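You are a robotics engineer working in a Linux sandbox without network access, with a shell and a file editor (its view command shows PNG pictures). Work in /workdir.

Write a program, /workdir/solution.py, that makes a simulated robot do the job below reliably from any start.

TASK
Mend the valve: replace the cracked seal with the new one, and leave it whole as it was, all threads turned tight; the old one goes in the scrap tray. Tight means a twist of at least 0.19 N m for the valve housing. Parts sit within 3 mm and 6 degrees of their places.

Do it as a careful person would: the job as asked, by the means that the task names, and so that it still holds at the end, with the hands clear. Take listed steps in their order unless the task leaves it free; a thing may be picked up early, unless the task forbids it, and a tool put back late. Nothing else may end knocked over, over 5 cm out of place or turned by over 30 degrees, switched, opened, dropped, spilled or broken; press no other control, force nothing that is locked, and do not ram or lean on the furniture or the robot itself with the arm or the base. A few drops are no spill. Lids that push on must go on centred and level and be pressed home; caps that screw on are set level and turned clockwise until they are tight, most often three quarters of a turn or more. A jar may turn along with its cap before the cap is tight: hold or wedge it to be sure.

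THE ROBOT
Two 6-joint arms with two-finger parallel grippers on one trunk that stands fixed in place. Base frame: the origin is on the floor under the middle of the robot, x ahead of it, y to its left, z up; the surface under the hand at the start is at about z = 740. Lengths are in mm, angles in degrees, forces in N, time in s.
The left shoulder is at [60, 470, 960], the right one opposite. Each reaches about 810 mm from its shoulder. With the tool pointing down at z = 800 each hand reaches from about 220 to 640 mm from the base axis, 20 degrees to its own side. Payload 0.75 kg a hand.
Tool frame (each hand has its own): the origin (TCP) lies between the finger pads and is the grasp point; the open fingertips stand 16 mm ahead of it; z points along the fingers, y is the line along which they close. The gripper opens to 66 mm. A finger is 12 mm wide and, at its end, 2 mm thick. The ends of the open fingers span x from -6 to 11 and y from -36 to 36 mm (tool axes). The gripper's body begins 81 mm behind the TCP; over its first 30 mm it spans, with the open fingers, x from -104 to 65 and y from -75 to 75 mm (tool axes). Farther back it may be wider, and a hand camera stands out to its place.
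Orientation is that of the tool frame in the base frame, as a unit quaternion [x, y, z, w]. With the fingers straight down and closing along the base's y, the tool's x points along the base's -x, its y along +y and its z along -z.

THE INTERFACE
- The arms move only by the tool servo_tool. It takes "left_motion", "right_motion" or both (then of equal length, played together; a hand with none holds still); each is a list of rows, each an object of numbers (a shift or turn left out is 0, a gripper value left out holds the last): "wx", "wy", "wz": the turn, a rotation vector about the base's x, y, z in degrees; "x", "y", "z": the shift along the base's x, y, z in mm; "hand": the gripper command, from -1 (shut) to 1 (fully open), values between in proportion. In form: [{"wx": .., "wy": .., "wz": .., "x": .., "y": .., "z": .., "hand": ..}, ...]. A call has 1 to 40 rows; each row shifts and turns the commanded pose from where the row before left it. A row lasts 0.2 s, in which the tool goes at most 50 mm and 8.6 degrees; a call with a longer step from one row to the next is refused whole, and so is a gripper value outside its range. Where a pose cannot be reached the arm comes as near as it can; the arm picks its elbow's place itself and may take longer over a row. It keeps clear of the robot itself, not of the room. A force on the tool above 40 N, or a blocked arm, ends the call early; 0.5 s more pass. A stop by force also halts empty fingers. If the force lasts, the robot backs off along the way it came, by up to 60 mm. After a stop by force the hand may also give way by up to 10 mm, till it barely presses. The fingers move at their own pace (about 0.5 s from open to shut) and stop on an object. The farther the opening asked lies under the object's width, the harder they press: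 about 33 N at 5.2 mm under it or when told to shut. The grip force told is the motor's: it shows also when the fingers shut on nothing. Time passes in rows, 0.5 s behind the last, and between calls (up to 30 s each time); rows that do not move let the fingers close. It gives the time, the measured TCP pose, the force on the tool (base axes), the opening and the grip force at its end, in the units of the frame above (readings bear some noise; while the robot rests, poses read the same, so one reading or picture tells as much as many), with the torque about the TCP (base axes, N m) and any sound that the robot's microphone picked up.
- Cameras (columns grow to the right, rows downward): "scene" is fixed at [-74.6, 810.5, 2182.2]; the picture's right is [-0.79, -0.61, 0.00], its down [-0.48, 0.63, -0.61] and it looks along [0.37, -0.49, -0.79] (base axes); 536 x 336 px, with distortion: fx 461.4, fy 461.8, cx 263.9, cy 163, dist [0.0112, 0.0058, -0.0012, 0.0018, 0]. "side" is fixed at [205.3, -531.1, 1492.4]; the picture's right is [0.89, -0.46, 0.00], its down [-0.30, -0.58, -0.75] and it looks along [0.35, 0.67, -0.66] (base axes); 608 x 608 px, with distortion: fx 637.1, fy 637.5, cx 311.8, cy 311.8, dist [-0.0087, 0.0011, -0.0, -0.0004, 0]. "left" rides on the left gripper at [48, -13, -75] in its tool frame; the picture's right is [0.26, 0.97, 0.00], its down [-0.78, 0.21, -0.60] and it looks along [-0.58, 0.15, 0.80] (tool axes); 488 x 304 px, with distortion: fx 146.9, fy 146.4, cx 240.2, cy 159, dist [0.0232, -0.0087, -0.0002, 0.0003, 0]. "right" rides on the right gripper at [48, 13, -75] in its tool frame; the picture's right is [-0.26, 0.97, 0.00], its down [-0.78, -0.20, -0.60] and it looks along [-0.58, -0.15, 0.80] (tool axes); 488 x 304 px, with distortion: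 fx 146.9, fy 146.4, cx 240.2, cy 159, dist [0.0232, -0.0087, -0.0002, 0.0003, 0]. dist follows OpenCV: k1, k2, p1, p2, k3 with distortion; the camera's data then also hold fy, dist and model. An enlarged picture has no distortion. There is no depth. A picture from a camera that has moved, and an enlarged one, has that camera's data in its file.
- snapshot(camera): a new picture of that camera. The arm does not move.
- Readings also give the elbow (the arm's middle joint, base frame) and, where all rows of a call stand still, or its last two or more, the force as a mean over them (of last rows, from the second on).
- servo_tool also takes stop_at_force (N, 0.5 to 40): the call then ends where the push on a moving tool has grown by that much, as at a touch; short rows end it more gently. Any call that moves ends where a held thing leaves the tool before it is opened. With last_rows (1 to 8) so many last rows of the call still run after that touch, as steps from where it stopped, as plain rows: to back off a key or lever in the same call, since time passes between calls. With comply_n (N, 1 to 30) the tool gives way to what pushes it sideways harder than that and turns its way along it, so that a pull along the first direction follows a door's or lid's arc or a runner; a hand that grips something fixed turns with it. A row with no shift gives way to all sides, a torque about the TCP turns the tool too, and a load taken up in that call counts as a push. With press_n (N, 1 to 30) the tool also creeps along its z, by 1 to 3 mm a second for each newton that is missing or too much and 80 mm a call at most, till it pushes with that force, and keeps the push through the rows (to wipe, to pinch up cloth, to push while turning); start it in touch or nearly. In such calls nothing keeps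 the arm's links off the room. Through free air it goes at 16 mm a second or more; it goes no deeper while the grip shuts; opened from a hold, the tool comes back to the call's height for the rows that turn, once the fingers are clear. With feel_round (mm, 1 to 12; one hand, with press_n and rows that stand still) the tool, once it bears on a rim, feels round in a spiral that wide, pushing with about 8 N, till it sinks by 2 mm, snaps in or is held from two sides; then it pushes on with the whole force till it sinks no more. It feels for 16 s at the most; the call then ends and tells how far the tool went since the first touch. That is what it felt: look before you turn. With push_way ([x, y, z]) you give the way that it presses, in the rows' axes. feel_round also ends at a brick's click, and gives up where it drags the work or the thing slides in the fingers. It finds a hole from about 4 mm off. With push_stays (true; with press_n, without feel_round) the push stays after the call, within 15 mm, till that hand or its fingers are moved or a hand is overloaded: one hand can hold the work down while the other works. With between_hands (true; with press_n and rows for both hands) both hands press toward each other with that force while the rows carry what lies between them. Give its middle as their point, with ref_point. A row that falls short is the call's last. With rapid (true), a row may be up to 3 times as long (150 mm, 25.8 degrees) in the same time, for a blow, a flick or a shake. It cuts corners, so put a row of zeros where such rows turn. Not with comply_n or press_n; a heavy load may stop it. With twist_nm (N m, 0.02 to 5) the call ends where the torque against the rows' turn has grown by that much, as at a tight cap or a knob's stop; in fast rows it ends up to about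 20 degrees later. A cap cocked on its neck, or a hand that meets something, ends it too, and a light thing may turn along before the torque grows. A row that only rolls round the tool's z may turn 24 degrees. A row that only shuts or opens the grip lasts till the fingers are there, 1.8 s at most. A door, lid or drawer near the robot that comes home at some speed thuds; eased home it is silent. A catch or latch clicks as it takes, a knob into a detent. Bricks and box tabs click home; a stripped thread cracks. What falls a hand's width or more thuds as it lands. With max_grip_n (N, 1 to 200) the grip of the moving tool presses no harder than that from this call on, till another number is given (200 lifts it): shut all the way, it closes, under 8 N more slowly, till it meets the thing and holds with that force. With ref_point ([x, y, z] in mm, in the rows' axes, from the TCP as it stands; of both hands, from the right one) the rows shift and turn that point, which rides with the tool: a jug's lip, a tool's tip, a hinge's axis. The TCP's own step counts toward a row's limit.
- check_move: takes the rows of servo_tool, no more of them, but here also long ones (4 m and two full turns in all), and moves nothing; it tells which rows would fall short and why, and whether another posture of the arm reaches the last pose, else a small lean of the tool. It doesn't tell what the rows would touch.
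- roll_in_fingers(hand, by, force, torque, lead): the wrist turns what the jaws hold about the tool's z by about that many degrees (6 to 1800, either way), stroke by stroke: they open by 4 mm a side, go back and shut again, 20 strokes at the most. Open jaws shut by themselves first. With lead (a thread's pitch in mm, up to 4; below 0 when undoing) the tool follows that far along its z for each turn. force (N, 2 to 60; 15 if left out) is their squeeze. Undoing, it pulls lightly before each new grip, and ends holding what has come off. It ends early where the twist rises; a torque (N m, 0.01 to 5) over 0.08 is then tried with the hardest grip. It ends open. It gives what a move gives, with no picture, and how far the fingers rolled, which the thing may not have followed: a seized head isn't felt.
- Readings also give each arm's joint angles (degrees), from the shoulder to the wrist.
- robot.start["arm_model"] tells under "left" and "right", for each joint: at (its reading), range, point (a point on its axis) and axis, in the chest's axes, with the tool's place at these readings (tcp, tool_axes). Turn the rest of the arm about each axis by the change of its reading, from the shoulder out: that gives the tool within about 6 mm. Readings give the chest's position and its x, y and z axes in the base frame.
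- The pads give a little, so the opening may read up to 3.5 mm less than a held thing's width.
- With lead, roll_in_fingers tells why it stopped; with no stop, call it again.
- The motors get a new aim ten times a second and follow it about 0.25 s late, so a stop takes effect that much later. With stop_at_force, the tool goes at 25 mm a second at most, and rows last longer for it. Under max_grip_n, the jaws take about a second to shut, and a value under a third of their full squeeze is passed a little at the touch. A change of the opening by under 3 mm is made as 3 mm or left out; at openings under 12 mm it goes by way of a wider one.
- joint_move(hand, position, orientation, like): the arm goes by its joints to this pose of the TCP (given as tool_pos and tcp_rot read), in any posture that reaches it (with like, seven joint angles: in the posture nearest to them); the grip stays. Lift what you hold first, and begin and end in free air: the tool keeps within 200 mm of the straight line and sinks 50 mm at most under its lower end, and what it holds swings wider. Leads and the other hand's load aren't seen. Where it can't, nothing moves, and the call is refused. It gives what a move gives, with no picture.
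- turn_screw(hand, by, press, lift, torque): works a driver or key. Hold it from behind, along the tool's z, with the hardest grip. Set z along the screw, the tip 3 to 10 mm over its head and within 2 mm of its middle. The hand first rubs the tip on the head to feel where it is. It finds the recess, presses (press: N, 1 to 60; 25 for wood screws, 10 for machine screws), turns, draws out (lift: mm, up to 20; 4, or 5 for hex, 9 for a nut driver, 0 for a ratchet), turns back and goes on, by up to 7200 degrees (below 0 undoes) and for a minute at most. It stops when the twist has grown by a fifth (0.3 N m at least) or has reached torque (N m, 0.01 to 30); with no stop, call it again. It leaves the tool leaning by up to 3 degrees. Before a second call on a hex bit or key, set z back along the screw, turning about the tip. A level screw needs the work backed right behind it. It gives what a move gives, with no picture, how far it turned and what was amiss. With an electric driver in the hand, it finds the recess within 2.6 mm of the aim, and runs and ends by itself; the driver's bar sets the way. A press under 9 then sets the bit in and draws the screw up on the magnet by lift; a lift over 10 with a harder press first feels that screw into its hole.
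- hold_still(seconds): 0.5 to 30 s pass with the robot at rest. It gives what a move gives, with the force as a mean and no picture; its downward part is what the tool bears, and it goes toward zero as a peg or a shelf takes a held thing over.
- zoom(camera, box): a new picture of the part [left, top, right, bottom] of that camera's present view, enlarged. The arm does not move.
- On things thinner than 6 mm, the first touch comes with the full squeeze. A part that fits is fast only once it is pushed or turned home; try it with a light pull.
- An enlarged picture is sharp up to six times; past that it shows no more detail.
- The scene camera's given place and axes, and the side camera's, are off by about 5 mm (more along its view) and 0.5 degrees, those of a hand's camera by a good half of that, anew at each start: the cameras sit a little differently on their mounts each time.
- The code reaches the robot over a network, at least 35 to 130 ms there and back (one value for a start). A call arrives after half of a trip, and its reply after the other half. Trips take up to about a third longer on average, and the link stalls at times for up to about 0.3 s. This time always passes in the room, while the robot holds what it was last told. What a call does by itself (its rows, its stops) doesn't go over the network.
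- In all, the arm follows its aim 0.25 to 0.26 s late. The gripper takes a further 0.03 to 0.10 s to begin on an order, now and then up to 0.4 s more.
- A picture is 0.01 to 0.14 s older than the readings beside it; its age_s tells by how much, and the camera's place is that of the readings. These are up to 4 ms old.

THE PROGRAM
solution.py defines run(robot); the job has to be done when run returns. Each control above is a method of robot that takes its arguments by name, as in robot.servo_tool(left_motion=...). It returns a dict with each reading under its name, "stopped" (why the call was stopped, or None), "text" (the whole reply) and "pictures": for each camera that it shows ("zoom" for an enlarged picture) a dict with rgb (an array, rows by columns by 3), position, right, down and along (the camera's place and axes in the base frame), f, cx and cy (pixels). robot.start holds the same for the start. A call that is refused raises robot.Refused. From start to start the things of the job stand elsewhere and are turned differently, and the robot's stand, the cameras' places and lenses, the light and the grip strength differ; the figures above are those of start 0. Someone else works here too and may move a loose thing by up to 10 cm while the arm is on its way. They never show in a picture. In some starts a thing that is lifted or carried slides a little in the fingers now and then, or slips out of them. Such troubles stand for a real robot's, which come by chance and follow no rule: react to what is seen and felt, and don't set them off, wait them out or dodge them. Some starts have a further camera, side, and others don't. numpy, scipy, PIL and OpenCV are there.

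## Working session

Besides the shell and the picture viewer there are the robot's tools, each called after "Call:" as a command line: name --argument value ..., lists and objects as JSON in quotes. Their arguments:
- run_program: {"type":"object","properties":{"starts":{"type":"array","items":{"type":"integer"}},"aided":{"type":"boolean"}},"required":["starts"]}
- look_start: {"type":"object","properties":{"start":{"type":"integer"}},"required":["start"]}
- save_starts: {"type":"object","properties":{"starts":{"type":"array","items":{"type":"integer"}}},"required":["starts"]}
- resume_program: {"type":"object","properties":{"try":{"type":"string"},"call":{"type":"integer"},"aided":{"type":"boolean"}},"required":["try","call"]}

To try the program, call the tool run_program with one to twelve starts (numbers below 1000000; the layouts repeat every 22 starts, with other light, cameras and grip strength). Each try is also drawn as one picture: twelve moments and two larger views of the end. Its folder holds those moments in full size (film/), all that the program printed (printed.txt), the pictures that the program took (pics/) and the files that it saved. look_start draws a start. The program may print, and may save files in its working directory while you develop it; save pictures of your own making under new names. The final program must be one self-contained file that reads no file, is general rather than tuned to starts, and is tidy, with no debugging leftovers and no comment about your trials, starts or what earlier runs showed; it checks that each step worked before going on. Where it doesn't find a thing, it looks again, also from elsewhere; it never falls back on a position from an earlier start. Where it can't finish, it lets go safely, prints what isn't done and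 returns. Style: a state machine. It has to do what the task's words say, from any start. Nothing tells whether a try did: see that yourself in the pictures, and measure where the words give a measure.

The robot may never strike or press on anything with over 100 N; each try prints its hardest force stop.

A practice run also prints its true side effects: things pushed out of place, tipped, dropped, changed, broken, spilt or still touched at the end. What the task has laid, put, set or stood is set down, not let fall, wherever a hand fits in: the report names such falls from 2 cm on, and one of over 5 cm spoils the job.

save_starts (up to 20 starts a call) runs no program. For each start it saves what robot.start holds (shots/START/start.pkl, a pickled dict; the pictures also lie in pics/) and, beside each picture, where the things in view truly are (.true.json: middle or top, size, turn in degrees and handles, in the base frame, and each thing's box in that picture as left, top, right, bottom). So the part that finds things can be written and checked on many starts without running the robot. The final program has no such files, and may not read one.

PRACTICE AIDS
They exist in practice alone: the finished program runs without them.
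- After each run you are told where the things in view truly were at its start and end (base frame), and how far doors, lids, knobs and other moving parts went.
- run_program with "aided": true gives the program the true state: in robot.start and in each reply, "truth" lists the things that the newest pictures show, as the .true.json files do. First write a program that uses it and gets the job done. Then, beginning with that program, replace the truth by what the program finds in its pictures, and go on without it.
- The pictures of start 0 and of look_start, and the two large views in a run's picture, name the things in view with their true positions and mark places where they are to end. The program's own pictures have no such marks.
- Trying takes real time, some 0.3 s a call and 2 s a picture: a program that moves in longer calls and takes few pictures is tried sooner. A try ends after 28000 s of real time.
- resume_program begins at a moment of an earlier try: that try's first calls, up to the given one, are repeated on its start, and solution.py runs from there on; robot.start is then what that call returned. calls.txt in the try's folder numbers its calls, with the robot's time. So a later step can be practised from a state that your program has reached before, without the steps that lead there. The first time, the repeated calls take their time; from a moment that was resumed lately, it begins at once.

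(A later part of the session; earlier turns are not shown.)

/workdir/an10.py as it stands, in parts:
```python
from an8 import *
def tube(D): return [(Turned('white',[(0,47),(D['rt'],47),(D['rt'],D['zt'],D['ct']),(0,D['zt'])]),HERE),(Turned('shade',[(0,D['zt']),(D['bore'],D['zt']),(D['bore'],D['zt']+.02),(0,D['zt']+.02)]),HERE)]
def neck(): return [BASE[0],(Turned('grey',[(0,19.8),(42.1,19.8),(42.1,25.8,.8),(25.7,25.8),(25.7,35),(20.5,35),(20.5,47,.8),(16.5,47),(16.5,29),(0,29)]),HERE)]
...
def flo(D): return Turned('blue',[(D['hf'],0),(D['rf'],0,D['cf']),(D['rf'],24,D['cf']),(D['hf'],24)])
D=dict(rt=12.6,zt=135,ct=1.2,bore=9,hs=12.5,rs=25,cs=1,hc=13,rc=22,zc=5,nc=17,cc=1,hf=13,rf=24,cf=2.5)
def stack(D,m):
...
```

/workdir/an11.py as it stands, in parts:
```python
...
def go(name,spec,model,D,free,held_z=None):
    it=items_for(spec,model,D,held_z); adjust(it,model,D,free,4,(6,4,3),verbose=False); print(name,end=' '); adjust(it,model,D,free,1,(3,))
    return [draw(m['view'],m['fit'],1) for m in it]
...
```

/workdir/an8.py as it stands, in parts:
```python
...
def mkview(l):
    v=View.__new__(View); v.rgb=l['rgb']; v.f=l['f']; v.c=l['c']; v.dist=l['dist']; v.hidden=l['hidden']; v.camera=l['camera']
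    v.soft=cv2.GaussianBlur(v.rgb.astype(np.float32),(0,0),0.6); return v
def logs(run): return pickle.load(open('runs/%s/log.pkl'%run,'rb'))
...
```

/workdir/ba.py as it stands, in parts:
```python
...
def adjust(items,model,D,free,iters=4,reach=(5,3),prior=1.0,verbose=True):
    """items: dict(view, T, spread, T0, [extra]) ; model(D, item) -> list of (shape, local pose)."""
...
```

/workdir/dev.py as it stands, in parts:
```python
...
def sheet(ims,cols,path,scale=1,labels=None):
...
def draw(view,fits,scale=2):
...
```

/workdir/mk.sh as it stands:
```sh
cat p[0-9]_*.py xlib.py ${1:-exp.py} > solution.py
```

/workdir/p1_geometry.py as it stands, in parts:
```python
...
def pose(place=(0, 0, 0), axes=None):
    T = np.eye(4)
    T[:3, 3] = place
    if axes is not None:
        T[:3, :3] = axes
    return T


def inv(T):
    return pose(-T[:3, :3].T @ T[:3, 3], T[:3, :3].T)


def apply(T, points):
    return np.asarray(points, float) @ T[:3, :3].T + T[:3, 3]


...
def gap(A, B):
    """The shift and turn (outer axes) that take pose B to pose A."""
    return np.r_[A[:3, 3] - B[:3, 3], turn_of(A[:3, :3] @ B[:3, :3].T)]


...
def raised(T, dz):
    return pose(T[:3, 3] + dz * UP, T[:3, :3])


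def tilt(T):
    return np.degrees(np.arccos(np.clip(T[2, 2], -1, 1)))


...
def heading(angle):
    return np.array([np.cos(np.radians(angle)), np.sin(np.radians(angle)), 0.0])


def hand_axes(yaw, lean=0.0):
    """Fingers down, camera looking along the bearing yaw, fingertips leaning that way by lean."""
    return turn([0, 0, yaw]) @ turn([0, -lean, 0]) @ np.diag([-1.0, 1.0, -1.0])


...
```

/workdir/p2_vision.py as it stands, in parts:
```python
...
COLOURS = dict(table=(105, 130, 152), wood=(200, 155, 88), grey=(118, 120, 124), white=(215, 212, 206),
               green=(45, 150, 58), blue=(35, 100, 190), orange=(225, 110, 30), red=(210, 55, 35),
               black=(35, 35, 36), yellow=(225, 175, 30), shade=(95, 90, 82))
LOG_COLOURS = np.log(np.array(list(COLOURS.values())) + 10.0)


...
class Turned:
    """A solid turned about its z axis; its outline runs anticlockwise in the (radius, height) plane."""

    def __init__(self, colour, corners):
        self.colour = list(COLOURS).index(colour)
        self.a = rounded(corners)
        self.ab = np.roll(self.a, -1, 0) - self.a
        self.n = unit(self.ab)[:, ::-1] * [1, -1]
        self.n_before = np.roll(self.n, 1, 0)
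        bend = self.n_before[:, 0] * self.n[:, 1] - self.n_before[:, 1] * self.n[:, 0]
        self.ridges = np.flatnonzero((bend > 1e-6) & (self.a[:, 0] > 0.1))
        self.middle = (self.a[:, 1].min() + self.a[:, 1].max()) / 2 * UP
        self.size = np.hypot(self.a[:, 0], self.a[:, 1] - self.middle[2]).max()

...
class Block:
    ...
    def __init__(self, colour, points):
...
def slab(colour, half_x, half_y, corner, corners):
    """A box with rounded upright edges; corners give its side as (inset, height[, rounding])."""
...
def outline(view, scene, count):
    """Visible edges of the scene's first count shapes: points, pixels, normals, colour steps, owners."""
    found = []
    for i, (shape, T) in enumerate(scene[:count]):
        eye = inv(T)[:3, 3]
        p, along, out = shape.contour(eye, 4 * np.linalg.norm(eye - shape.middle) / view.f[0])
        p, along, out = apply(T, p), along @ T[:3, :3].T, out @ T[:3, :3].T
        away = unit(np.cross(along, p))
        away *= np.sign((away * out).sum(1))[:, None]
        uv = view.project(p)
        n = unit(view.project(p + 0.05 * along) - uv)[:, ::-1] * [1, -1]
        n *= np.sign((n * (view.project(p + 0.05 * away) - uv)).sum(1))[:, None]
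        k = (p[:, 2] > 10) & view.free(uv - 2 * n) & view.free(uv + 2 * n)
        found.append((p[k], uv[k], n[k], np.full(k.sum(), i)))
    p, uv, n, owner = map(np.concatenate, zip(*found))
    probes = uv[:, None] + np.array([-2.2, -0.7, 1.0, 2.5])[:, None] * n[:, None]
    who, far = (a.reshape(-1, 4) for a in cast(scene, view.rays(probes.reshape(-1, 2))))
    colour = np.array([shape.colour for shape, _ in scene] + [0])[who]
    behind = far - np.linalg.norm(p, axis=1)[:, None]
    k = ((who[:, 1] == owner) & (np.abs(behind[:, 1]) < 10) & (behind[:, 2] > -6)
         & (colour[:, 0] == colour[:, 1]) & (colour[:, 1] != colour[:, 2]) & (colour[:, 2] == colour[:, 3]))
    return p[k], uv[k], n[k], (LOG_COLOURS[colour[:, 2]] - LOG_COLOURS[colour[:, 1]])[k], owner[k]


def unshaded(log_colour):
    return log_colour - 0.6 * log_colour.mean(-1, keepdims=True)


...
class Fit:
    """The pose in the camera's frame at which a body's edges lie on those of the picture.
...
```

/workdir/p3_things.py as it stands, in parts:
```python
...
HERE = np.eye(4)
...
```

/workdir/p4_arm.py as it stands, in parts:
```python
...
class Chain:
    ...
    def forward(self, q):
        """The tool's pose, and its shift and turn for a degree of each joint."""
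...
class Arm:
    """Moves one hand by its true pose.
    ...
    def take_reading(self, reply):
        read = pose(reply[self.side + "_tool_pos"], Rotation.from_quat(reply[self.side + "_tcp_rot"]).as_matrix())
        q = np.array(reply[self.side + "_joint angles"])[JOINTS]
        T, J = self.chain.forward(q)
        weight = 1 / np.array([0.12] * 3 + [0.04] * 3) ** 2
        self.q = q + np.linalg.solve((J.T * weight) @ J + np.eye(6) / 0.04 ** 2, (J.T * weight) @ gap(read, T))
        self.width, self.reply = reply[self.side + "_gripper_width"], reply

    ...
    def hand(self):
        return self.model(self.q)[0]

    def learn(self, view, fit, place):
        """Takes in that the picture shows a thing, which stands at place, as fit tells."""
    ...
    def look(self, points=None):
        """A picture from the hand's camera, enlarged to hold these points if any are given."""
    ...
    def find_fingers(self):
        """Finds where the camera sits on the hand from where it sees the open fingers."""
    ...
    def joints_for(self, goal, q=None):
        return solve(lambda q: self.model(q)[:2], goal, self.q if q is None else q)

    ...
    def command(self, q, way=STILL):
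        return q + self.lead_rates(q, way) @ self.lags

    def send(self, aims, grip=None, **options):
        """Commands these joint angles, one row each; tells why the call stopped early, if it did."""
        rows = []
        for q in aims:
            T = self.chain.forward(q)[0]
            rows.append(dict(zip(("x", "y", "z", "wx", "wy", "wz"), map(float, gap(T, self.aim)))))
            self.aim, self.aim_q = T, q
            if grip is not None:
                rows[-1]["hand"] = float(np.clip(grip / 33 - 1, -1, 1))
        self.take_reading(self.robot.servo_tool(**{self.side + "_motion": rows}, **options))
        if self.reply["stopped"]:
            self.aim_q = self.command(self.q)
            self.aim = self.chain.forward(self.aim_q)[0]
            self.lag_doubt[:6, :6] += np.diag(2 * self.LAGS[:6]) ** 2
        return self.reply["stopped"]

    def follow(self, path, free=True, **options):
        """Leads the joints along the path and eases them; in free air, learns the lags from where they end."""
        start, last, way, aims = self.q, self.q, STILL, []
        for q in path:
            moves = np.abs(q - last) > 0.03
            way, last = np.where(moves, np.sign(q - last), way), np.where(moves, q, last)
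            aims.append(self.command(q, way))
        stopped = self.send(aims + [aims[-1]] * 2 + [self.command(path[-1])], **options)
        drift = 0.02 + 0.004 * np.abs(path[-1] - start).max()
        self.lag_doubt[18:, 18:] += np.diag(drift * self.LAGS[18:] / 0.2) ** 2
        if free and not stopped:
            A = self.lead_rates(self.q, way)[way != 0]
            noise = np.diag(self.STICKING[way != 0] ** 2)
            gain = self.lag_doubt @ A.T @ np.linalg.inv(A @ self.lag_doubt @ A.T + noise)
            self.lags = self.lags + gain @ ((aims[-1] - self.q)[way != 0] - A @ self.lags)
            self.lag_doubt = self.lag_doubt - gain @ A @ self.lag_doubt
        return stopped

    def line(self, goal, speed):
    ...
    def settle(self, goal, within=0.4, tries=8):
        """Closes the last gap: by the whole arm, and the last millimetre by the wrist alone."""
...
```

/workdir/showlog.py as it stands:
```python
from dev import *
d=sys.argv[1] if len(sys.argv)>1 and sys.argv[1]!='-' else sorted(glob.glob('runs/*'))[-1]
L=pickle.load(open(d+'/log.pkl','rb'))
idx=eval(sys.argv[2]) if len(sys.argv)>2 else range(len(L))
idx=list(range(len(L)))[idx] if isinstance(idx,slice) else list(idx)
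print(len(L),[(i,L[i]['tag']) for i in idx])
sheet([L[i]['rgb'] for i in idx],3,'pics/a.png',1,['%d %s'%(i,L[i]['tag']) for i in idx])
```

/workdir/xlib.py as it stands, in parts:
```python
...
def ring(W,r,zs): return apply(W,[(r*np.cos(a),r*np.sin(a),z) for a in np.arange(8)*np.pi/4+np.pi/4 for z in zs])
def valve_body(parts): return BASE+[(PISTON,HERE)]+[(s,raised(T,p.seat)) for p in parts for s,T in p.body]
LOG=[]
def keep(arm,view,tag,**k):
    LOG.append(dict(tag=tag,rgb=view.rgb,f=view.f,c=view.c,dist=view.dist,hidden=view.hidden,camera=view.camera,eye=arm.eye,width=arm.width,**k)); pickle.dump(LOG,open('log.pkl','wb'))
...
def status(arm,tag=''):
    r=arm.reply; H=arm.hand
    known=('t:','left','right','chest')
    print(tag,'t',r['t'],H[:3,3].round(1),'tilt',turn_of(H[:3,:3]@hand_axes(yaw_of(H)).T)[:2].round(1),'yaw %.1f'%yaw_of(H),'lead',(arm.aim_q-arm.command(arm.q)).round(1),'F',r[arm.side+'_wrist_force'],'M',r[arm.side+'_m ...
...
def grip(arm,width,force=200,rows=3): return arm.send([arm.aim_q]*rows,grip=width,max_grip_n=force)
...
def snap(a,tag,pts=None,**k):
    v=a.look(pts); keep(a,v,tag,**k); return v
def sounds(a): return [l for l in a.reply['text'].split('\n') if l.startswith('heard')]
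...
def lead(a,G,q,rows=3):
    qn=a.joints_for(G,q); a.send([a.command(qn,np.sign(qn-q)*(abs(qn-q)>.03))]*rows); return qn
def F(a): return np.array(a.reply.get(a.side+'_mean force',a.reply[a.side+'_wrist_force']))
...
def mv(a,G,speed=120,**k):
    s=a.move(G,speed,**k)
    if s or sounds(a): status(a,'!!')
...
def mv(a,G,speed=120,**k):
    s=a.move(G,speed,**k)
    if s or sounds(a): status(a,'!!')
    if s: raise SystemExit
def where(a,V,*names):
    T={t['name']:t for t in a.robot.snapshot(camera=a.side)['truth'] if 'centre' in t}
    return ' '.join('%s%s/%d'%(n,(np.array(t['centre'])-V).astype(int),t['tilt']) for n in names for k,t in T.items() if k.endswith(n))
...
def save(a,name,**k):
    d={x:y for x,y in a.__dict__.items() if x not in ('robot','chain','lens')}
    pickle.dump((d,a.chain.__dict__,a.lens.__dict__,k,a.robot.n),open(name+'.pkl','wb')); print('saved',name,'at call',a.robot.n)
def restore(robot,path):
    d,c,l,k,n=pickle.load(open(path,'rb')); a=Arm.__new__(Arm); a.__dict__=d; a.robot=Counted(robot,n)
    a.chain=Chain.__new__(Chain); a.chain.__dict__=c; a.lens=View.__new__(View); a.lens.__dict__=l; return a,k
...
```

View /workdir/pics/a.png

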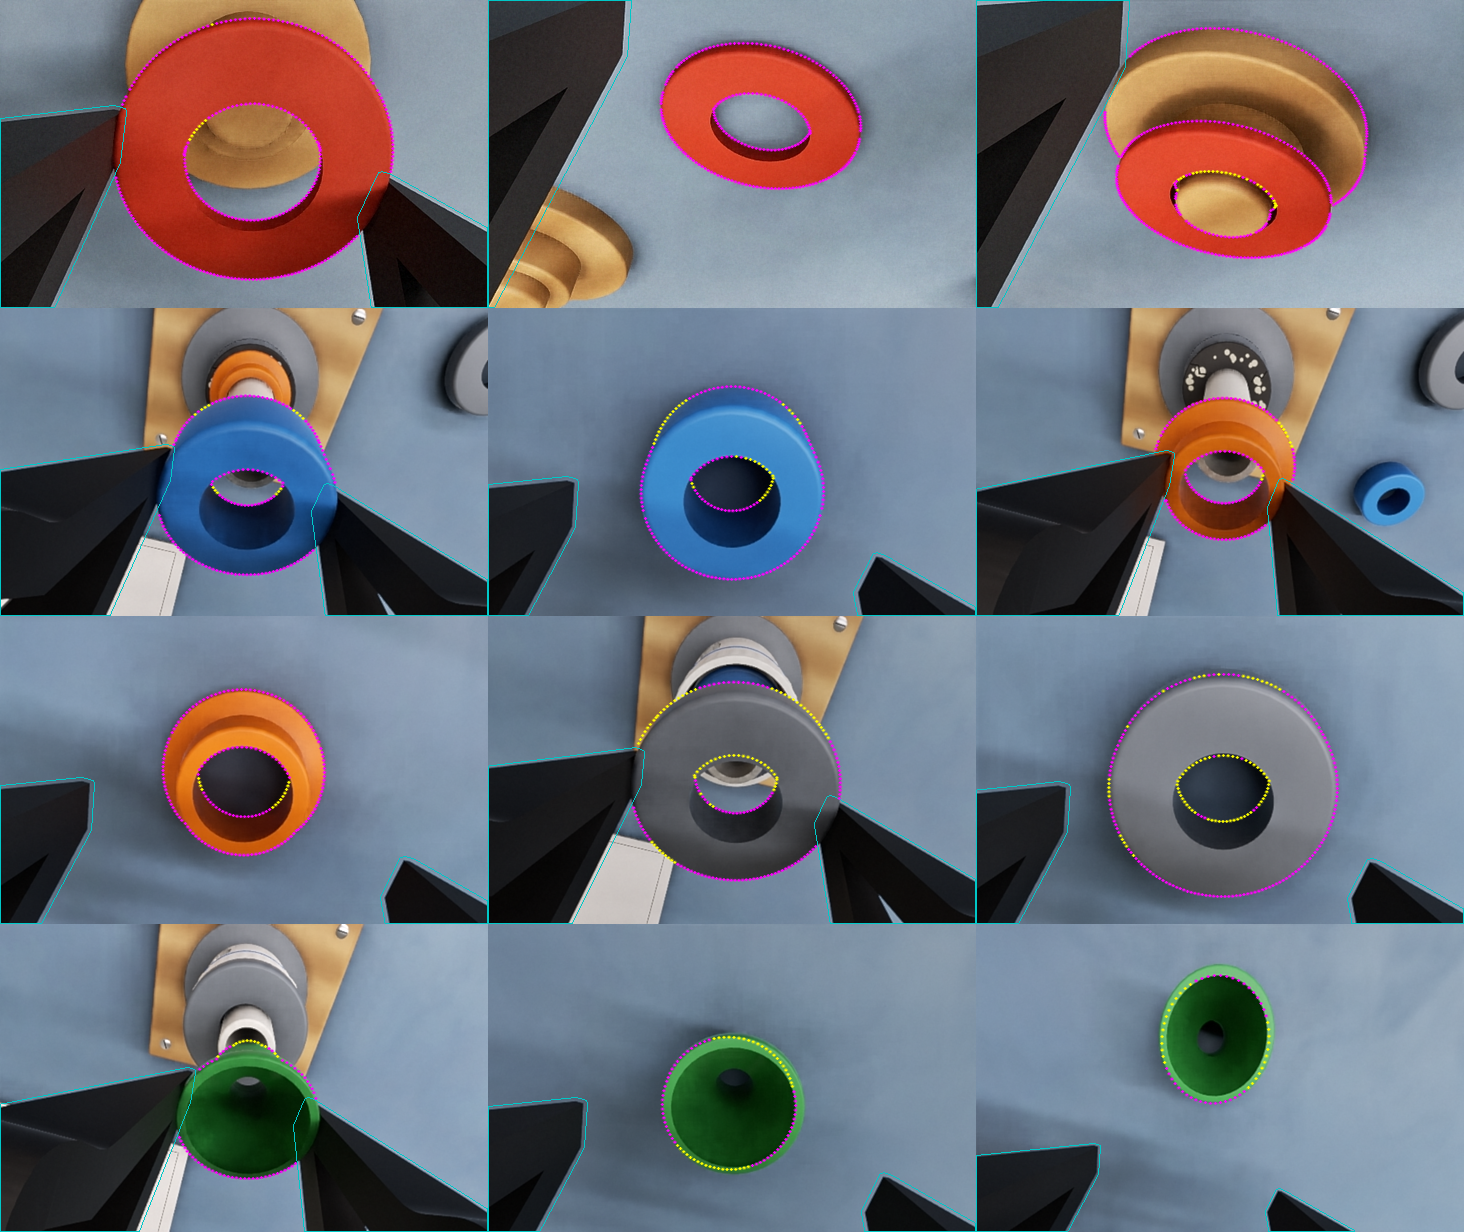

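```bash
cd /workdir && python - <<'E'
s=open('p2_vision.py').read()
s=s.replace(""", shade=(95, 90, 82))
LOG_COLOURS = np.log(np.array(list(COLOURS.values())) + 10.0)
""",""")


def log_colour(name, light=1.0):
    return np.log(light * np.array(COLOURS[name]) + 10)
""")
s=s.replace("""    def __init__(self, colour, corners):
        self.colour = list(COLOURS).index(colour)""","""    def __init__(self, colour, corners, light=1.0):
        self.colour = log_colour(colour, light)""")
s=s.replace("self.colour = list(COLOURS).index(colour)","self.colour = log_colour(colour)")
s=s.replace("""    colour = np.array([shape.colour for shape, _ in scene] + [0])[who]
""","""    colour = np.array([shape.colour for shape, _ in scene] + [log_colour("table")])[who]
    changes = np.diff(colour, axis=1).any(-1)
""")
s=s.replace("""    k = ((who[:, 1] == owner) & (np.abs(behind[:, 1]) < 10) & (behind[:, 2] > -6)
         & (colour[:, 0] == colour[:, 1]) & (colour[:, 1] != colour[:, 2]) & (colour[:, 2] == colour[:, 3]))
    return p[k], uv[k], n[k], (LOG_COLOURS[colour[:, 2]] - LOG_COLOURS[colour[:, 1]])[k], owner[k]""",
"""    k = (who[:, 1] == owner) & (np.abs(behind[:, 1]) < 10) & (behind[:, 2] > -6) & (changes == [0, 1, 0]).all(1)
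    return p[k], uv[k], n[k], (colour[:, 2] - colour[:, 1])[k], owner[k]""")
s=s.replace("""def unshaded(log_colour):
    return log_colour - 0.6 * log_colour.mean(-1, keepdims=True)""","""def unshaded(step):
    return step - 0.6 * step.mean(-1, keepdims=True)""")
open('p2_vision.py','w').write(s)
s=open('an10.py').read()
s=s.replace("(Turned('shade',[(0,D['zt']),(D['bore'],D['zt']),(D['bore'],D['zt']+.02),(0,D['zt']+.02)]),HERE)","(Turned('white',[(0,D['zt']),(D['bore'],D['zt']),(D['bore'],D['zt']+.02),(0,D['zt']+.02)],.4),HERE)").replace("rt=12.6,zt=135,ct=1.2,bore=9","rt=12.13,zt=135,ct=1.2,bore=8.9")
open('an10.py','w').write(s)
s=open('an11.py').read()
open('an11.py','w').write(s[:s.index('ims=[]')])
E
cat > an12.py <<'E'
from an11 import *
def lining(c,r,z0,z1): return (Turned(c,[(r-.03,z0),(r,z0),(r,z1+.01),(r-.03,z1+.01)],.5),HERE)
def disc(c,r,z): return (Turned(c,[(0,z),(r,z),(r,z+.02),(0,z+.02)],.4),HERE)
def lid(D,m=None): return [(Turned('grey',[(D['h'],0),(D['s'],0),(D['s'],6),(D['rl'],6,D['c0']),(D['rl'],18,D['c']),(D['h'],18)]),HERE),lining('grey',D['h'],0,18)]
def fun(D,m=None): return [(Turned('green',[(0,0),(8.8,0),(8.8,10),(D['r'],10),(D['r'],D['z1']),(D['rr'],D['z2']),(D['rr'],38,D['cr']),(0,38)]),HERE),disc('green',D['cup'],38)]
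def hou(D,m=None): return [(Turned('white',[(D['hh'],0),(D['rh'],0,.5),(D['rh'],76,D['ch']),(D['hh'],76)]),HERE),lining('white',D['hh'],0,76)]
D.update(h=13,s=25.5,c0=1,c=2,rl=29.4,r=12.1,z1=25,z2=35,rr=18.3,cr=.8,cup=15.8,hh=26,rh=29.4,ch=.5,px=0,py=0)
def valve(D,m):
    P=pose([D['px'],D['py'],0]) if m.get('moved') else HERE
    sh=neck()+[(s,P) for s,T in tube(D)]+[(s,pose([0,0,26])) for s,T in hou(D)]
    if m['n']>1: sh+=[(s,pose([0,0,96])) for s,T in lid(D)]
    if m['n']>2: sh+=[(s,pose([0,0,125])) for s,T in fun(D)]
    else: sh+=[(flo(dict(D,cf=2)),P@pose([0,0,67]))]
    return sh
if __name__=='__main__':
    items=[]
    for run,idx in (('026_start1',range(5)),('034_start3',range(4)),('023_start4',range(5)),('023_start45',range(5))):
        L=logs(run)
        for i in idx:
            v=mkview(L[i]); T=L[i]['T']; items.append(dict(view=v,T=T,T0=T,spread=[2,2,2,.5,.5,.5],n=3))
    free=['rl','c','r','z1','z2','rr','cup','rh']
    adjust(items,valve,D,free,4,(4,3),verbose=False); adjust(items,valve,D,free,1,(3,))
    ims=[draw(m['view'],m['fit'],1) for m in items[1:4]]
    ims+=go('lid',[('026_start1',9),('026_start1',10),('026_start1',11)],lid,dict(D),['h','c','c0'],9)
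    ims+=go('funnel',[('026_start1',5),('026_start1',6),('026_start1',7)],fun,dict(D),['cup','cr'],24)
    ims+=go('housing',[('026_start1',14),('026_start1',15),('026_start1',16)],hou,dict(D),['hh','ch'],56)
    sheet(ims,3,'pics/a.png')
E
python an12.py
```

```text
0 [0.92 0.28] {'rl': 29.48, 'c': 2.82, 'r': 12.8, 'z1': 23.85, 'z2': 34.52, 'rr': 18.99, 'cup': 16.54, 'rh': 29.46}
lid 0 [0.7  0.33] {'h': 12.97, 'c': 2.25, 'c0': -0.31}
funnel 0 [0.95 0.28] {'cup': 16.6, 'cr': 0.28}
housing 0 [0.68 0.21] {'hh': 26.48, 'ch': 0.75}
```

View /workdir/pics/a.png

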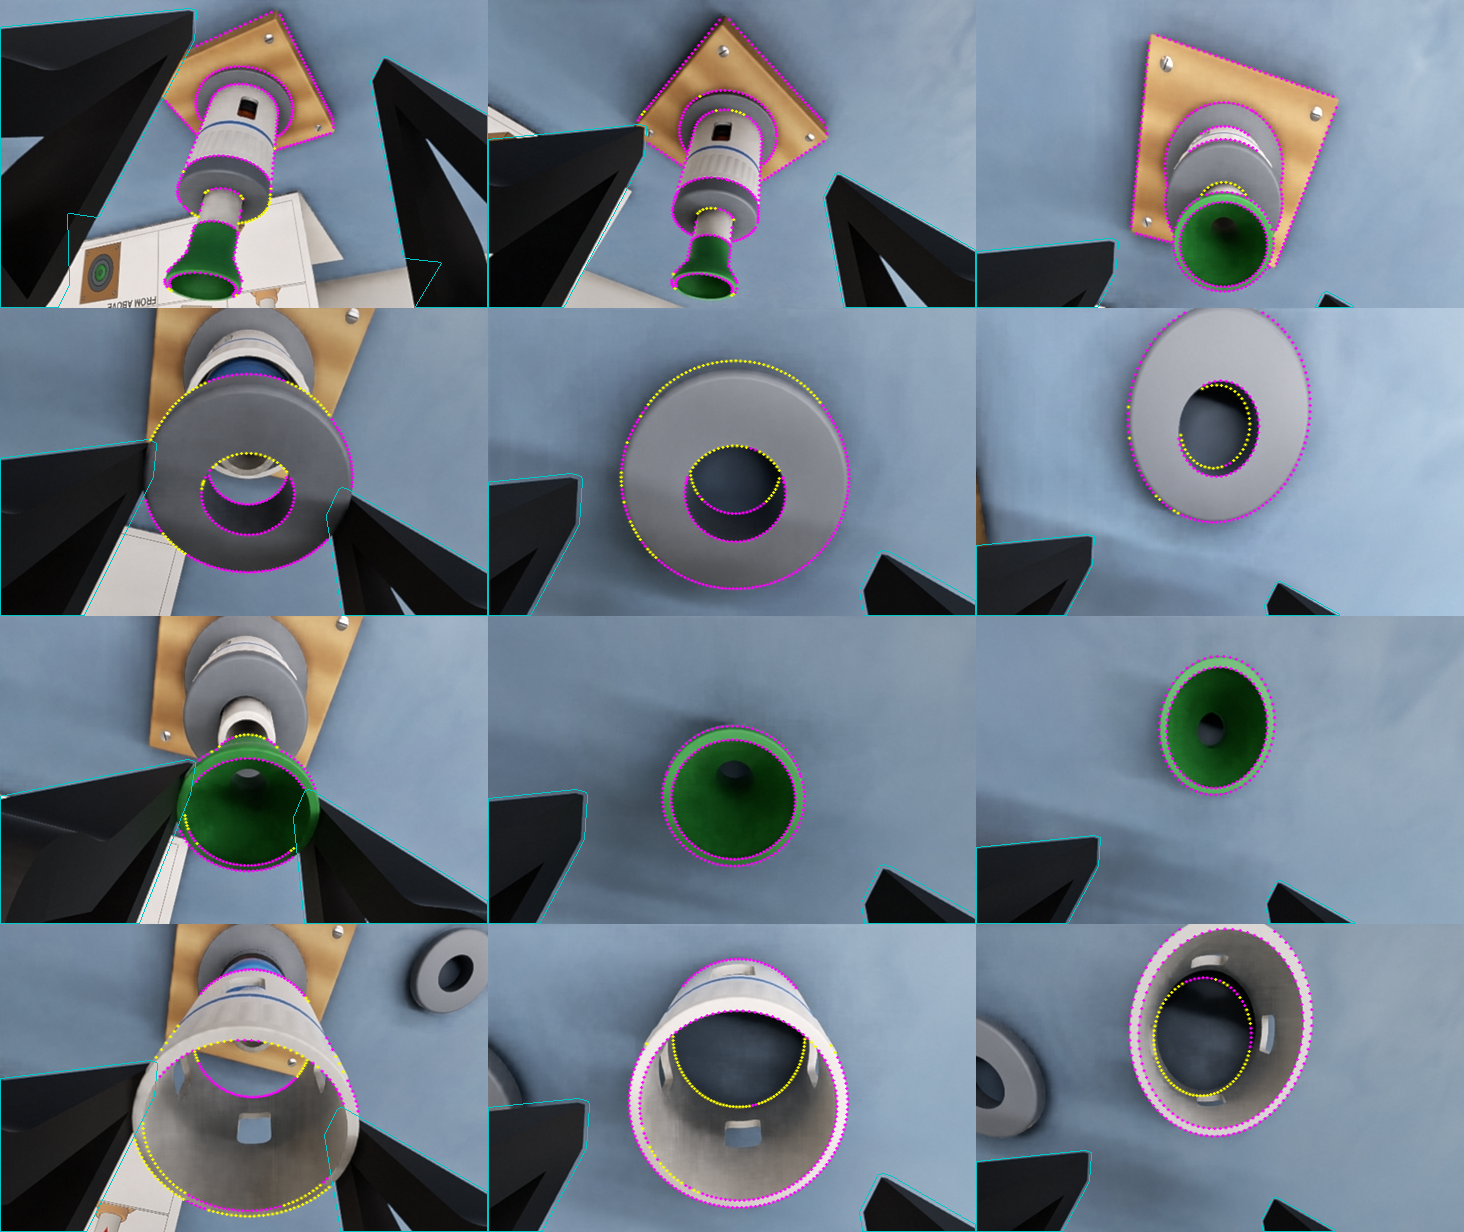

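```bash
cd /workdir && python - <<'E'
s=open('p3_things.py').read()
s=s[:s.index('BASE = ')]+'''def placed(body, T):
    return [(shape, T @ place) for shape, place in body]


def solid(colour, outline):
    return [(Turned(colour, outline), HERE)]


def lining(colour, radius, height):
    """The shaded wall of a bore."""
    return [(Turned(colour, [(radius - 0.03, 0), (radius, 0), (radius, height + 0.01), (radius - 0.03, height + 0.01)],
                    0.5), HERE)]


def hollow(colour, radius, height):
    """A dark round opening."""
    return [(Turned(colour, [(0, height), (radius, height), (radius, height + 0.02), (0, height + 0.02)], 0.4), HERE)]


class Part:
    """A round part with its origin in the middle of its underside; seat is its height in the valve."""

    def __init__(self, name, colour, seat, body):
        self.name, self.colour, self.seat, self.body = name, colour, seat, body


BASE = ([(slab("wood", 62, 62, 3, [(0, 0, 1.1), (0, 19.8, 1.4)]), HERE)]
        + solid("grey", [(0, 19.8), (42.1, 19.8), (42.1, 25.8, 0.8), (25.7, 25.8), (25.7, 35), (20.5, 35),
                         (20.5, 47, 0.8), (16.5, 47), (16.5, 29), (0, 29)]))
STAND = solid("wood", [(0, 0), (32, 0), (32, 7.5, 0.8), (17, 7.5), (17, 20, 1), (11, 20), (11, 27, 1.5), (0, 27)])
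TRAY = [(slab("yellow", 50, 65, 10, [(0, 0, 2), (0, 25, 1)]), HERE)]
SEAL_OUTLINE = [(12.55, 0), (25.05, 0, 1.05), (25.05, 4, 1.05), (12.55, 4)]

PISTON = Part("piston", "white", 29, solid("white", [(0, 0), (16.1, 0, 1), (16.1, 18), (12.13, 18), (12.13, 106, 1.2), (0, 106)])
              + hollow("white", 8.9, 106))
OLD_SEAL = Part("cracked seal", "black", 47, solid("black", SEAL_OUTLINE))
NEW_SEAL = Part("new seal", "red", 47, solid("red", SEAL_OUTLINE))
COLLAR = Part("collar", "orange", 51, solid("orange", [(12.8, 0), (22.1, 0, 0.6), (22.1, 3.4, 0.8), (17.1, 3.4), (17.1, 16, 1.2), (12.8, 16)])
              + lining("orange", 12.8, 16))
FLOAT = Part("float", "blue", 67, solid("blue", [(12.8, 0), (24, 0, 2), (24, 24, 2), (12.8, 24)]) + lining("blue", 12.8, 24))
HOUSING = Part("housing", "white", 26, solid("white", [(26.5, 0), (29.46, 0, 0.5), (29.46, 76, 0.7), (26.5, 76)])
               + lining("white", 26.5, 76))
LID = Part("lid", "grey", 96, solid("grey", [(13, 0), (26, 0), (26, 6), (29.45, 6), (29.45, 18, 2.3), (13, 18)])
           + lining("grey", 13, 18))
FUNNEL = Part("funnel", "green", 125, solid("green", [(0, 0), (8.8, 0), (8.8, 10), (12.7, 10), (12.7, 24), (19, 34.5), (19, 38, 0.5), (0, 38)])
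              + hollow("green", 16.6, 38))
'''
open('p3_things.py','w').write(s)
s=open('xlib.py').read()
s=s.replace("def valve_body(parts): return BASE+[(PISTON,HERE)]+","def valve_body(parts): return BASE+placed(PISTON.body,pose([0,0,29]))+")
open('xlib.py','w').write(s)
E
cat > exp.py <<'E'
def run(robot):
    a,k=restore(robot,'/workdir/runs/033_start1/over.pkl'); W=k['W']; V=W[:3,3]
    mv(a,raised(a.hand,50)); mv(a,pose([450,300,960],hand_axes(-10))); P=np.array([400,20,940.]); mv(a,pose(P,hand_axes(-45)))
    body=PISTON.body+placed(OLD_SEAL.body,pose([0,0,18]))
    v=a.look(apply(a.hand,ring(HERE,28,[-32,60]))); f=Fit(v,body,inv(v.camera)@pose(P-[0,0,76]),[3,3,3,2,2,.01],(),(25,16,10,6,4,3)); keep(a,v,'held')
    T=v.camera@f.T; print(f.share,T[:3,3],tilt(T),where(a,V*0,'piston','cracked seal'))
    b=Arm(a.robot,'right'); S=apply(T,[0,0,20]); d=heading(55)
    mv(b,pose(S-90*d+[0,0,0],hand_axes(55,75))); print(b.find_fingers())
    for back in (70,30,25):
        mv(b,pose(S-back*d,hand_axes(55,75)))
        v=b.look(ring(T,30,[-5,75])); f=Fit(v,body,inv(v.camera)@T,[15,15,15,4,4,.01],(),(45,35,25,16,10,6,4,3)); keep(b,v,'right'); h=b.hand
        if f.share>.5: b.learn(v,f,T)
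        print(f.share,gap(b.hand,h))
    G=pose(S+3*d,hand_axes(55,75)); mv(b,G,30); b.settle(G); grip(b,0,20,8); status(b); snap(b,'right',ring(T,30,[-5,75]))
    q=b.q; H=b.hand
    for z in np.arange(3,44,3.0):
        q=lead(b,raised(H,z),q,3); s=sounds(b); print(z,gap(b.hand,H).round(1)[:3],where(b,P,'cracked seal','piston'),F(b).round(),np.round(b.reply['left_wrist_force']),s or '')
    snap(b,'right',ring(T,30,[-5,75]))
E
sh mk.sh
```

```text
(no output)
```

Call:
resume_program --try "033_start1" --call 365 --aided true

```text
start 1: the program crashed; ended at 598 s after 5 calls; force stops 0; side effects: fv piston is still touched; picture: runs/035_start1/film.png
truly, at the start (base frame, mm): valve piston middle [520.0, 310.0, 822.0], turned -90.0 degrees; new seal middle [532.0, 38.0, 762.0], turned -80.0 degrees; valve housing middle [520.0, 310.0, 804.0], turned -90.0 degrees; housing lid middle [520.0, 310.0, 845.0], turned -90.0 degrees; overflow funnel middle [520.0, 310.0, 884.0], turned -90.0 degrees; cracked seal middle [520.0, 310.0, 789.0], turned -90.0 degrees; scrap top [520.0, -180.0, 744.0], turned -90.0 degrees; seal stand middle [532.0, 38.0, 753.0], turned -80.0 degrees; scrap tray middle [520.0, -180.0, 752.0], turned -90.0 degrees
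truly, at the end (base frame, mm): valve piston middle [428.0, 93.0, 925.0], turned -129.0 degrees; new seal middle [532.0, 38.0, 762.0], turned -80.0 degrees; backing collar middle [320.0, 348.0, 748.0], turned -92.0 degrees; valve float middle [573.0, 460.0, 752.0], turned -92.0 degrees; valve housing middle [422.0, 571.0, 778.0], turned -27.0 degrees; housing lid middle [471.0, 459.0, 749.0], turned -90.0 degrees; overflow funnel middle [372.0, 439.0, 759.0], turned -90.0 degrees; cracked seal middle [429.0, 94.0, 893.0], turned -129.0 degrees; scrap top [520.0, -180.0, 744.0], turned -90.0 degrees; seal stand middle [532.0, 38.0, 753.0], turned -80.0 degrees; leaflet middle [760.0, 78.0, 873.0], turned -92.0 degrees; scrap tray middle [520.0, -180.0, 752.0], turned -90.0 degrees
0.0 [400.  20. 864.] 0.0 piston[428  93 925]/1 cracked seal[429  94 893]/1
Traceback (most recent call last):
  File "solution.py", line 783, in run
    b=Arm(a.robot,'right'); S=apply(T,[0,0,20]); d=heading(55)
  File "solution.py", line 481, in __init__
    self.eye_read = self.eye = inv(self.chain.tool @ TIPS) @ View(robot.start["pictures"][side]).read
                                                                  ~~~~~~~~~~~~~~~~~~~~~~~^^^^^^
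KeyError: 'right'
```

```bash
cd /workdir && python showlog.py -
```

```text
1 [(0, 'held')]
```

View /workdir/pics/a.png

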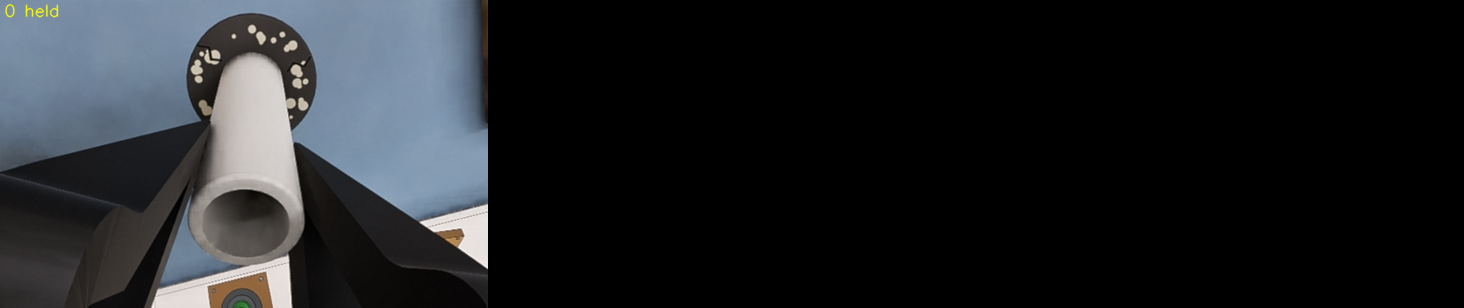

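```bash
cd /workdir && cat >> xlib.py <<'E'
def fresh(robot,n,side):
    robot.start=pickle.load(open('/workdir/shots/%d/start.pkl'%n,'rb')); return Arm(robot,side)
E
python - <<'E'
s=open('/workdir/exp.py').read()
s=s.replace("mv(a,pose(P,hand_axes(-45)))","mv(a,pose(P,hand_axes(-45))); print([l for l in a.reply['text'].split('\\n') if not l.startswith(('left_','right_','chest'))],a.reply['stopped'],gap(a.aim,a.chain.forward(a.q)[0])); a.aim_q=a.command(a.q); a.aim=a.chain.forward(a.aim_q)[0]; a.lags=lg; b=fresh(a.robot,1,'right'); mv(b,pose([330,-250,960],hand_axes(40,20))); mv(a,pose(P,hand_axes(-45))); status(a)")
s=s.replace("mv(a,pose([450,300,960],hand_axes(-10)));","mv(a,pose([450,300,960],hand_axes(-10))); lg=a.lags;").replace("b=Arm(a.robot,'right'); ","")
open('/workdir/exp.py','w').write(s)
E
sh mk.sh
```

```text
(no output)
```

Call:
resume_program --try "033_start1" --call 365 --aided true

```text
start 1: the program crashed; ended at 607 s after 10 calls; force stops 0; side effects: fv piston is still touched; picture: runs/036_start1/film.png
truly, at the start (base frame, mm): valve piston middle [520.0, 310.0, 822.0], turned -90.0 degrees; new seal middle [532.0, 38.0, 762.0], turned -80.0 degrees; valve housing middle [520.0, 310.0, 804.0], turned -90.0 degrees; housing lid middle [520.0, 310.0, 845.0], turned -90.0 degrees; overflow funnel middle [520.0, 310.0, 884.0], turned -90.0 degrees; cracked seal middle [520.0, 310.0, 789.0], turned -90.0 degrees; scrap top [520.0, -180.0, 744.0], turned -90.0 degrees; seal stand middle [532.0, 38.0, 753.0], turned -80.0 degrees; scrap tray middle [520.0, -180.0, 752.0], turned -90.0 degrees
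truly, at the end (base frame, mm): valve piston middle [387.0, 61.0, 927.0], turned -134.0 degrees; new seal middle [532.0, 38.0, 762.0], turned -80.0 degrees; backing collar middle [320.0, 348.0, 748.0], turned -92.0 degrees; valve float middle [573.0, 460.0, 752.0], turned -92.0 degrees; valve housing middle [422.0, 571.0, 778.0], turned -27.0 degrees; housing lid middle [471.0, 459.0, 749.0], turned -90.0 degrees; overflow funnel middle [372.0, 439.0, 759.0], turned -90.0 degrees; cracked seal middle [387.0, 62.0, 894.0], turned -134.0 degrees; scrap top [520.0, -180.0, 744.0], turned -90.0 degrees; seal stand middle [532.0, 38.0, 753.0], turned -80.0 degrees; scrap tray middle [520.0, -180.0, 752.0], turned -90.0 degrees; leaflet middle [760.0, 78.0, 873.0], turned -92.0 degrees
['t: 597.7', 'left hand out of reach, approached as far as the arm can: row 13 (row 13: the arm would meet the other arm; short by 4.0 mm and 1.0 degrees)', "left joints allow a turn about the tool's z of: [180.0, -160.0]"] None [-23.58 -68.87   7.1   -1.27  -0.48  -6.99]
 t 604.1 [387.7  61.  947. ] tilt [1.3 1.5] yaw -41.6 lead [ 1.   3.  -7.8 -0.2  4.  -1. ] F [-8.0, 11.2, -5.8] M [-0.06, 0.09, -0.03] w 22.9 29.1  
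0.13846153846153847 [397.41  14.21 864.72] 2.0385481768699414 piston[387  61 926]/2 cracked seal[386  62 894]/2
True
Traceback (most recent call last):
  File "solution.py", line 788, in run
    mv(b,pose(S-back*d,hand_axes(55,75)))
    ~~^^^^^^^^^^^^^^^^^^^^^^^^^^^^^^^^^^^
  File "solution.py", line 700, in mv
    s=a.move(G,speed,**k)
  File "solution.py", line 619, in move
    return self.follow(self.line(goal, speed), **options)
           ~~~~~~~~~~~^^^^^^^^^^^^^^^^^^^^^^^^^^^^^^^^^^^
  File "solution.py", line 595, in follow
    stopped = self.send(aims + [aims[-1]] * 2 + [self.command(path[-1])], **options)
  File "solution.py", line 773, in _logged
    s=_send(self,aims,grip,**k)
  File "solution.py", line 581, in send
    self.take_reading(self.robot.servo_tool(**{self.side + "_motion": rows}, **options))
                      ~~~~~~~~~~~~~~~~~~~~~^^^^^^^^^^^^^^^^^^^^^^^^^^^^^^^^^^^^^^^^^^^^
  File "solution.py", line 736, in g
    s.n+=1; return f(*a,**kw)
                   ~^^^^^^^^^
Refused: row 1 steps farther than a row can; nothing moved
```

```bash
cd /workdir && python showlog.py -
```

```text
1 [(0, 'held')]
```

View /workdir/pics/a.png

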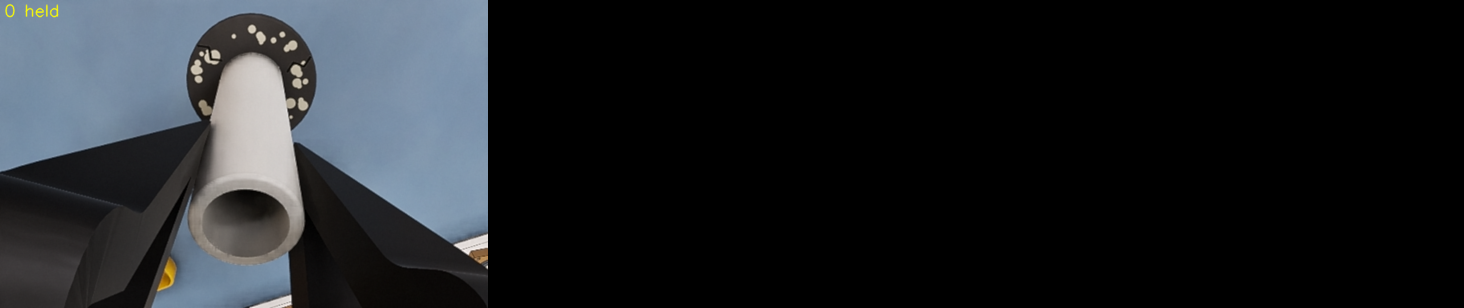

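```bash
cd /workdir && python - <<'E'
s=open('p4_arm.py').read()
s=s.replace("""        if self.reply["stopped"]:
            self.aim_q""","""        stopped = self.reply["stopped"] or ("out of reach" if "out of reach" in self.reply["text"] else None)
        if stopped:
            self.aim_q""").replace("""        return self.reply["stopped"]
""","""        return stopped
""")
open('p4_arm.py','w').write(s)
s=open('exp.py').read()
i=s.index("mv(a,raised(a.hand,50))"); j=s.index("    body=")
s=s[:i]+"b=fresh(a.robot,1,'right'); mv(b,pose([330,-250,960],hand_axes(40,20))); status(b); mv(a,raised(a.hand,50)); mv(a,pose([450,300,960],hand_axes(-10))); P=np.array([400,20,940.]); mv(a,pose(P,hand_axes(-45))); a.settle(pose(P,hand_axes(-45))); status(a)\n"+s[j:]
s=s.replace("inv(v.camera)@pose(P-[0,0,76])","inv(v.camera)@pose(a.hand[:3,3]-[0,0,76])")
open('exp.py','w').write(s)
E
sh mk.sh
```

```text
(no output)
```

Call:
resume_program --try "033_start1" --call 365 --aided true

```text
start 1: the program ran to its end; ended at 619 s after 14 calls; force stops 0; side effects: fv piston is still touched; picture: runs/037_start1/film.png
truly, at the start (base frame, mm): valve piston middle [520.0, 310.0, 822.0], turned -90.0 degrees; new seal middle [532.0, 38.0, 762.0], turned -80.0 degrees; valve housing middle [520.0, 310.0, 804.0], turned -90.0 degrees; housing lid middle [520.0, 310.0, 845.0], turned -90.0 degrees; overflow funnel middle [520.0, 310.0, 884.0], turned -90.0 degrees; cracked seal middle [520.0, 310.0, 789.0], turned -90.0 degrees; scrap top [520.0, -180.0, 744.0], turned -90.0 degrees; seal stand middle [532.0, 38.0, 753.0], turned -80.0 degrees; scrap tray middle [520.0, -180.0, 752.0], turned -90.0 degrees
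truly, at the end (base frame, mm): valve piston middle [400.0, 20.0, 919.0], turned -138.0 degrees; new seal middle [532.0, 38.0, 762.0], turned -80.0 degrees; backing collar middle [320.0, 348.0, 748.0], turned -92.0 degrees; valve float middle [573.0, 460.0, 752.0], turned -92.0 degrees; valve housing middle [422.0, 571.0, 778.0], turned -27.0 degrees; housing lid middle [471.0, 459.0, 749.0], turned -90.0 degrees; overflow funnel middle [372.0, 439.0, 759.0], turned -90.0 degrees; cracked seal middle [400.0, 20.0, 886.0], turned -138.0 degrees; scrap top [520.0, -180.0, 744.0], turned -90.0 degrees; seal stand middle [532.0, 38.0, 753.0], turned -80.0 degrees; scrap tray middle [520.0, -180.0, 752.0], turned -90.0 degrees; leaflet middle [760.0, 78.0, 873.0], turned -92.0 degrees
 t 591.9 [ 328.  -251.5  969.9] tilt [ 14.  -14.7] yaw 40.6 lead [-0.  0. -0. -0. -0.  0.] F [-2.4, -0.3, -0.6] M [0.13, -0.25, -0.03] w 65.9 0.0  
 t 616.5 [399.9  19.6 939.6] tilt [0. 0.] yaw -45.1 lead [ 0.  -0.1 -0.3 -0.1  0.3 -0. ] F [16.5, -23.0, 5.8] M [0.28, 0.15, 0.05] w 22.9 28.6  
0.8783068783068783 [400.96  19.42 865.69] 0.7093665680878857 piston[400  20 919]/1 cracked seal[400  20 886]/1
!! t 619.3 [ 336.4 -150.4  921.2] tilt [ 37.  -29.7] yaw 48.7 lead [0. 0. 0. 0. 0. 0.] F [4.4, 0.0, 4.0] M [-0.12, 0.25, 0.17] w 65.9 0.1
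```

```bash
cd /workdir && sed -i "s/known=('t:','left','right','chest')/known=('t:','left_','right_','chest','left joints','right joints')/" xlib.py && python - <<'E'
s=open('/workdir/exp.py').read()
s=s.replace("    T=v.camera@f.T;","    save(a,'mid',W=W); save(b,'midb',T=v.camera@f.T)\n    T=v.camera@f.T;")
open('/workdir/exp.py','w').write(s)
E
sh mk.sh; tail -5 runs/037_start1/calls.txt | cut -c1-300
```

```text
375 615.2 s servo_tool
376 616.5 s servo_tool
377 616.6 s zoom
378 616.8 s snapshot
379 619.3 s servo_tool
```

Call:
resume_program --try "033_start1" --call 365 --aided true

```text
start 1: the program ran to its end; ended at 621 s after 15 calls; force stops 0; side effects: fv piston is still touched; picture: runs/038_start1/film.png
truly, at the start (base frame, mm): valve piston middle [520.0, 310.0, 822.0], turned -90.0 degrees; new seal middle [532.0, 38.0, 762.0], turned -80.0 degrees; valve housing middle [520.0, 310.0, 804.0], turned -90.0 degrees; housing lid middle [520.0, 310.0, 845.0], turned -90.0 degrees; overflow funnel middle [520.0, 310.0, 884.0], turned -90.0 degrees; cracked seal middle [520.0, 310.0, 789.0], turned -90.0 degrees; scrap top [520.0, -180.0, 744.0], turned -90.0 degrees; seal stand middle [532.0, 38.0, 753.0], turned -80.0 degrees; scrap tray middle [520.0, -180.0, 752.0], turned -90.0 degrees
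truly, at the end (base frame, mm): valve piston middle [399.0, 19.0, 921.0], turned -138.0 degrees; new seal middle [532.0, 38.0, 762.0], turned -80.0 degrees; backing collar middle [320.0, 348.0, 748.0], turned -92.0 degrees; valve float middle [573.0, 460.0, 752.0], turned -92.0 degrees; valve housing middle [422.0, 571.0, 778.0], turned -27.0 degrees; housing lid middle [471.0, 459.0, 749.0], turned -90.0 degrees; overflow funnel middle [372.0, 439.0, 759.0], turned -90.0 degrees; cracked seal middle [400.0, 19.0, 888.0], turned -138.0 degrees; scrap top [520.0, -180.0, 744.0], turned -90.0 degrees; seal stand middle [532.0, 38.0, 753.0], turned -80.0 degrees; scrap tray middle [520.0, -180.0, 752.0], turned -90.0 degrees; leaflet middle [760.0, 78.0, 873.0], turned -92.0 degrees
 t 591.9 [ 329.  -250.8  968.8] tilt [ 14.2 -14.4] yaw 40.7 lead [-0.  0.  0. -0. -0.  0.] F [4.2, 4.9, 2.0] M [0.0, -0.14, -0.02] w 65.9 0.0  
 t 618.2 [399.9  19.6 940.8] tilt [-0.   0.1] yaw -45.1 lead [ 0.  -0.2  0.6 -0.1 -0.4  0.1] F [-13.1, 17.0, -8.4] M [-0.21, -0.25, -0.03] w 22.9 29.2  
saved mid at call 378
saved midb at call 378
0.873015873015873 [400.2   19.34 867.19] 0.5856326555389342 piston[399  19 920]/0 cracked seal[399  20 887]/1
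!! t 621.1 [ 336.5 -150.1  923.3] tilt [ 37.1 -30. ] yaw 48.3 lead [0. 0. 0. 0. 0. 0.] F [3.8, -0.9, 4.6] M [-0.12, 0.2, 0.17] w 65.9 0.1  ["right hand out of reach, approached as far as the arm can: row 9 (row 9: the arm can't take that pose from this posture; short by 12.0 mm and 3.0 degrees)"]
```

```bash
cd /workdir && cat >> xlib.py <<'E'
def swing(b,G,seed):
    q=b.joints_for(G,np.array(seed,float)); T=b.chain.forward(b.command(q))[0]
    r=b.robot.joint_move(hand=b.side,position=T[:3,3].tolist(),orientation=Rotation.from_matrix(T[:3,:3]).as_quat().tolist(),like=[q[0],q[1],0,*q[2:]])
    b.take_reading(r); b.aim_q=b.command(b.q); b.aim=b.chain.forward(b.aim_q)[0]; b.lag_doubt[:6,:6]+=np.diag(2*b.LAGS[:6])**2
    print('swing',q,b.q)
E
cat > exp.py <<'E'
def run(robot):
    a,k=restore(robot,'/workdir/runs/038_start1/mid.pkl'); b,k=restore(robot,'/workdir/runs/038_start1/midb.pkl'); b.robot=a.robot; T=k['T']; P=a.hand[:3,3]
    body=PISTON.body+placed(OLD_SEAL.body,pose([0,0,18]))
    S=apply(T,[0,0,20]); d=heading(55); print(b.q)
    swing(b,pose(S-110*d,hand_axes(55,80)),[55,20,70,0,-20,0]); mv(b,pose(S-90*d,hand_axes(55,80))); print(b.find_fingers())
    for back in (70,35,30):
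        mv(b,pose(S-back*d,hand_axes(55,80)))
        v=b.look(ring(T,30,[-5,75])); f=Fit(v,body,inv(v.camera)@T,[15,15,15,4,4,.01],(),(45,35,25,16,10,6,4,3)); keep(b,v,'right'); h=b.hand
        if f.share>.5: b.learn(v,f,T)
        print(f.share,gap(b.hand,h))
    G=pose(S+3*d,hand_axes(55,80)); mv(b,G,30); b.settle(G); grip(b,0,20,8); status(b); snap(b,'right',ring(T,30,[-5,75]))
    q=b.q; H=b.hand
    for z in np.arange(3,44,3.0):
        q=lead(b,raised(H,z),q,3); s=sounds(b); print(z,gap(b.hand,H).round(1)[:3],where(b,P,'cracked seal','piston'),F(b).round(),np.round(b.reply['left_wrist_force']),s or '')
    snap(b,'right',ring(T,30,[-5,75]))
E
sh mk.sh
```

```text
(no output)
```

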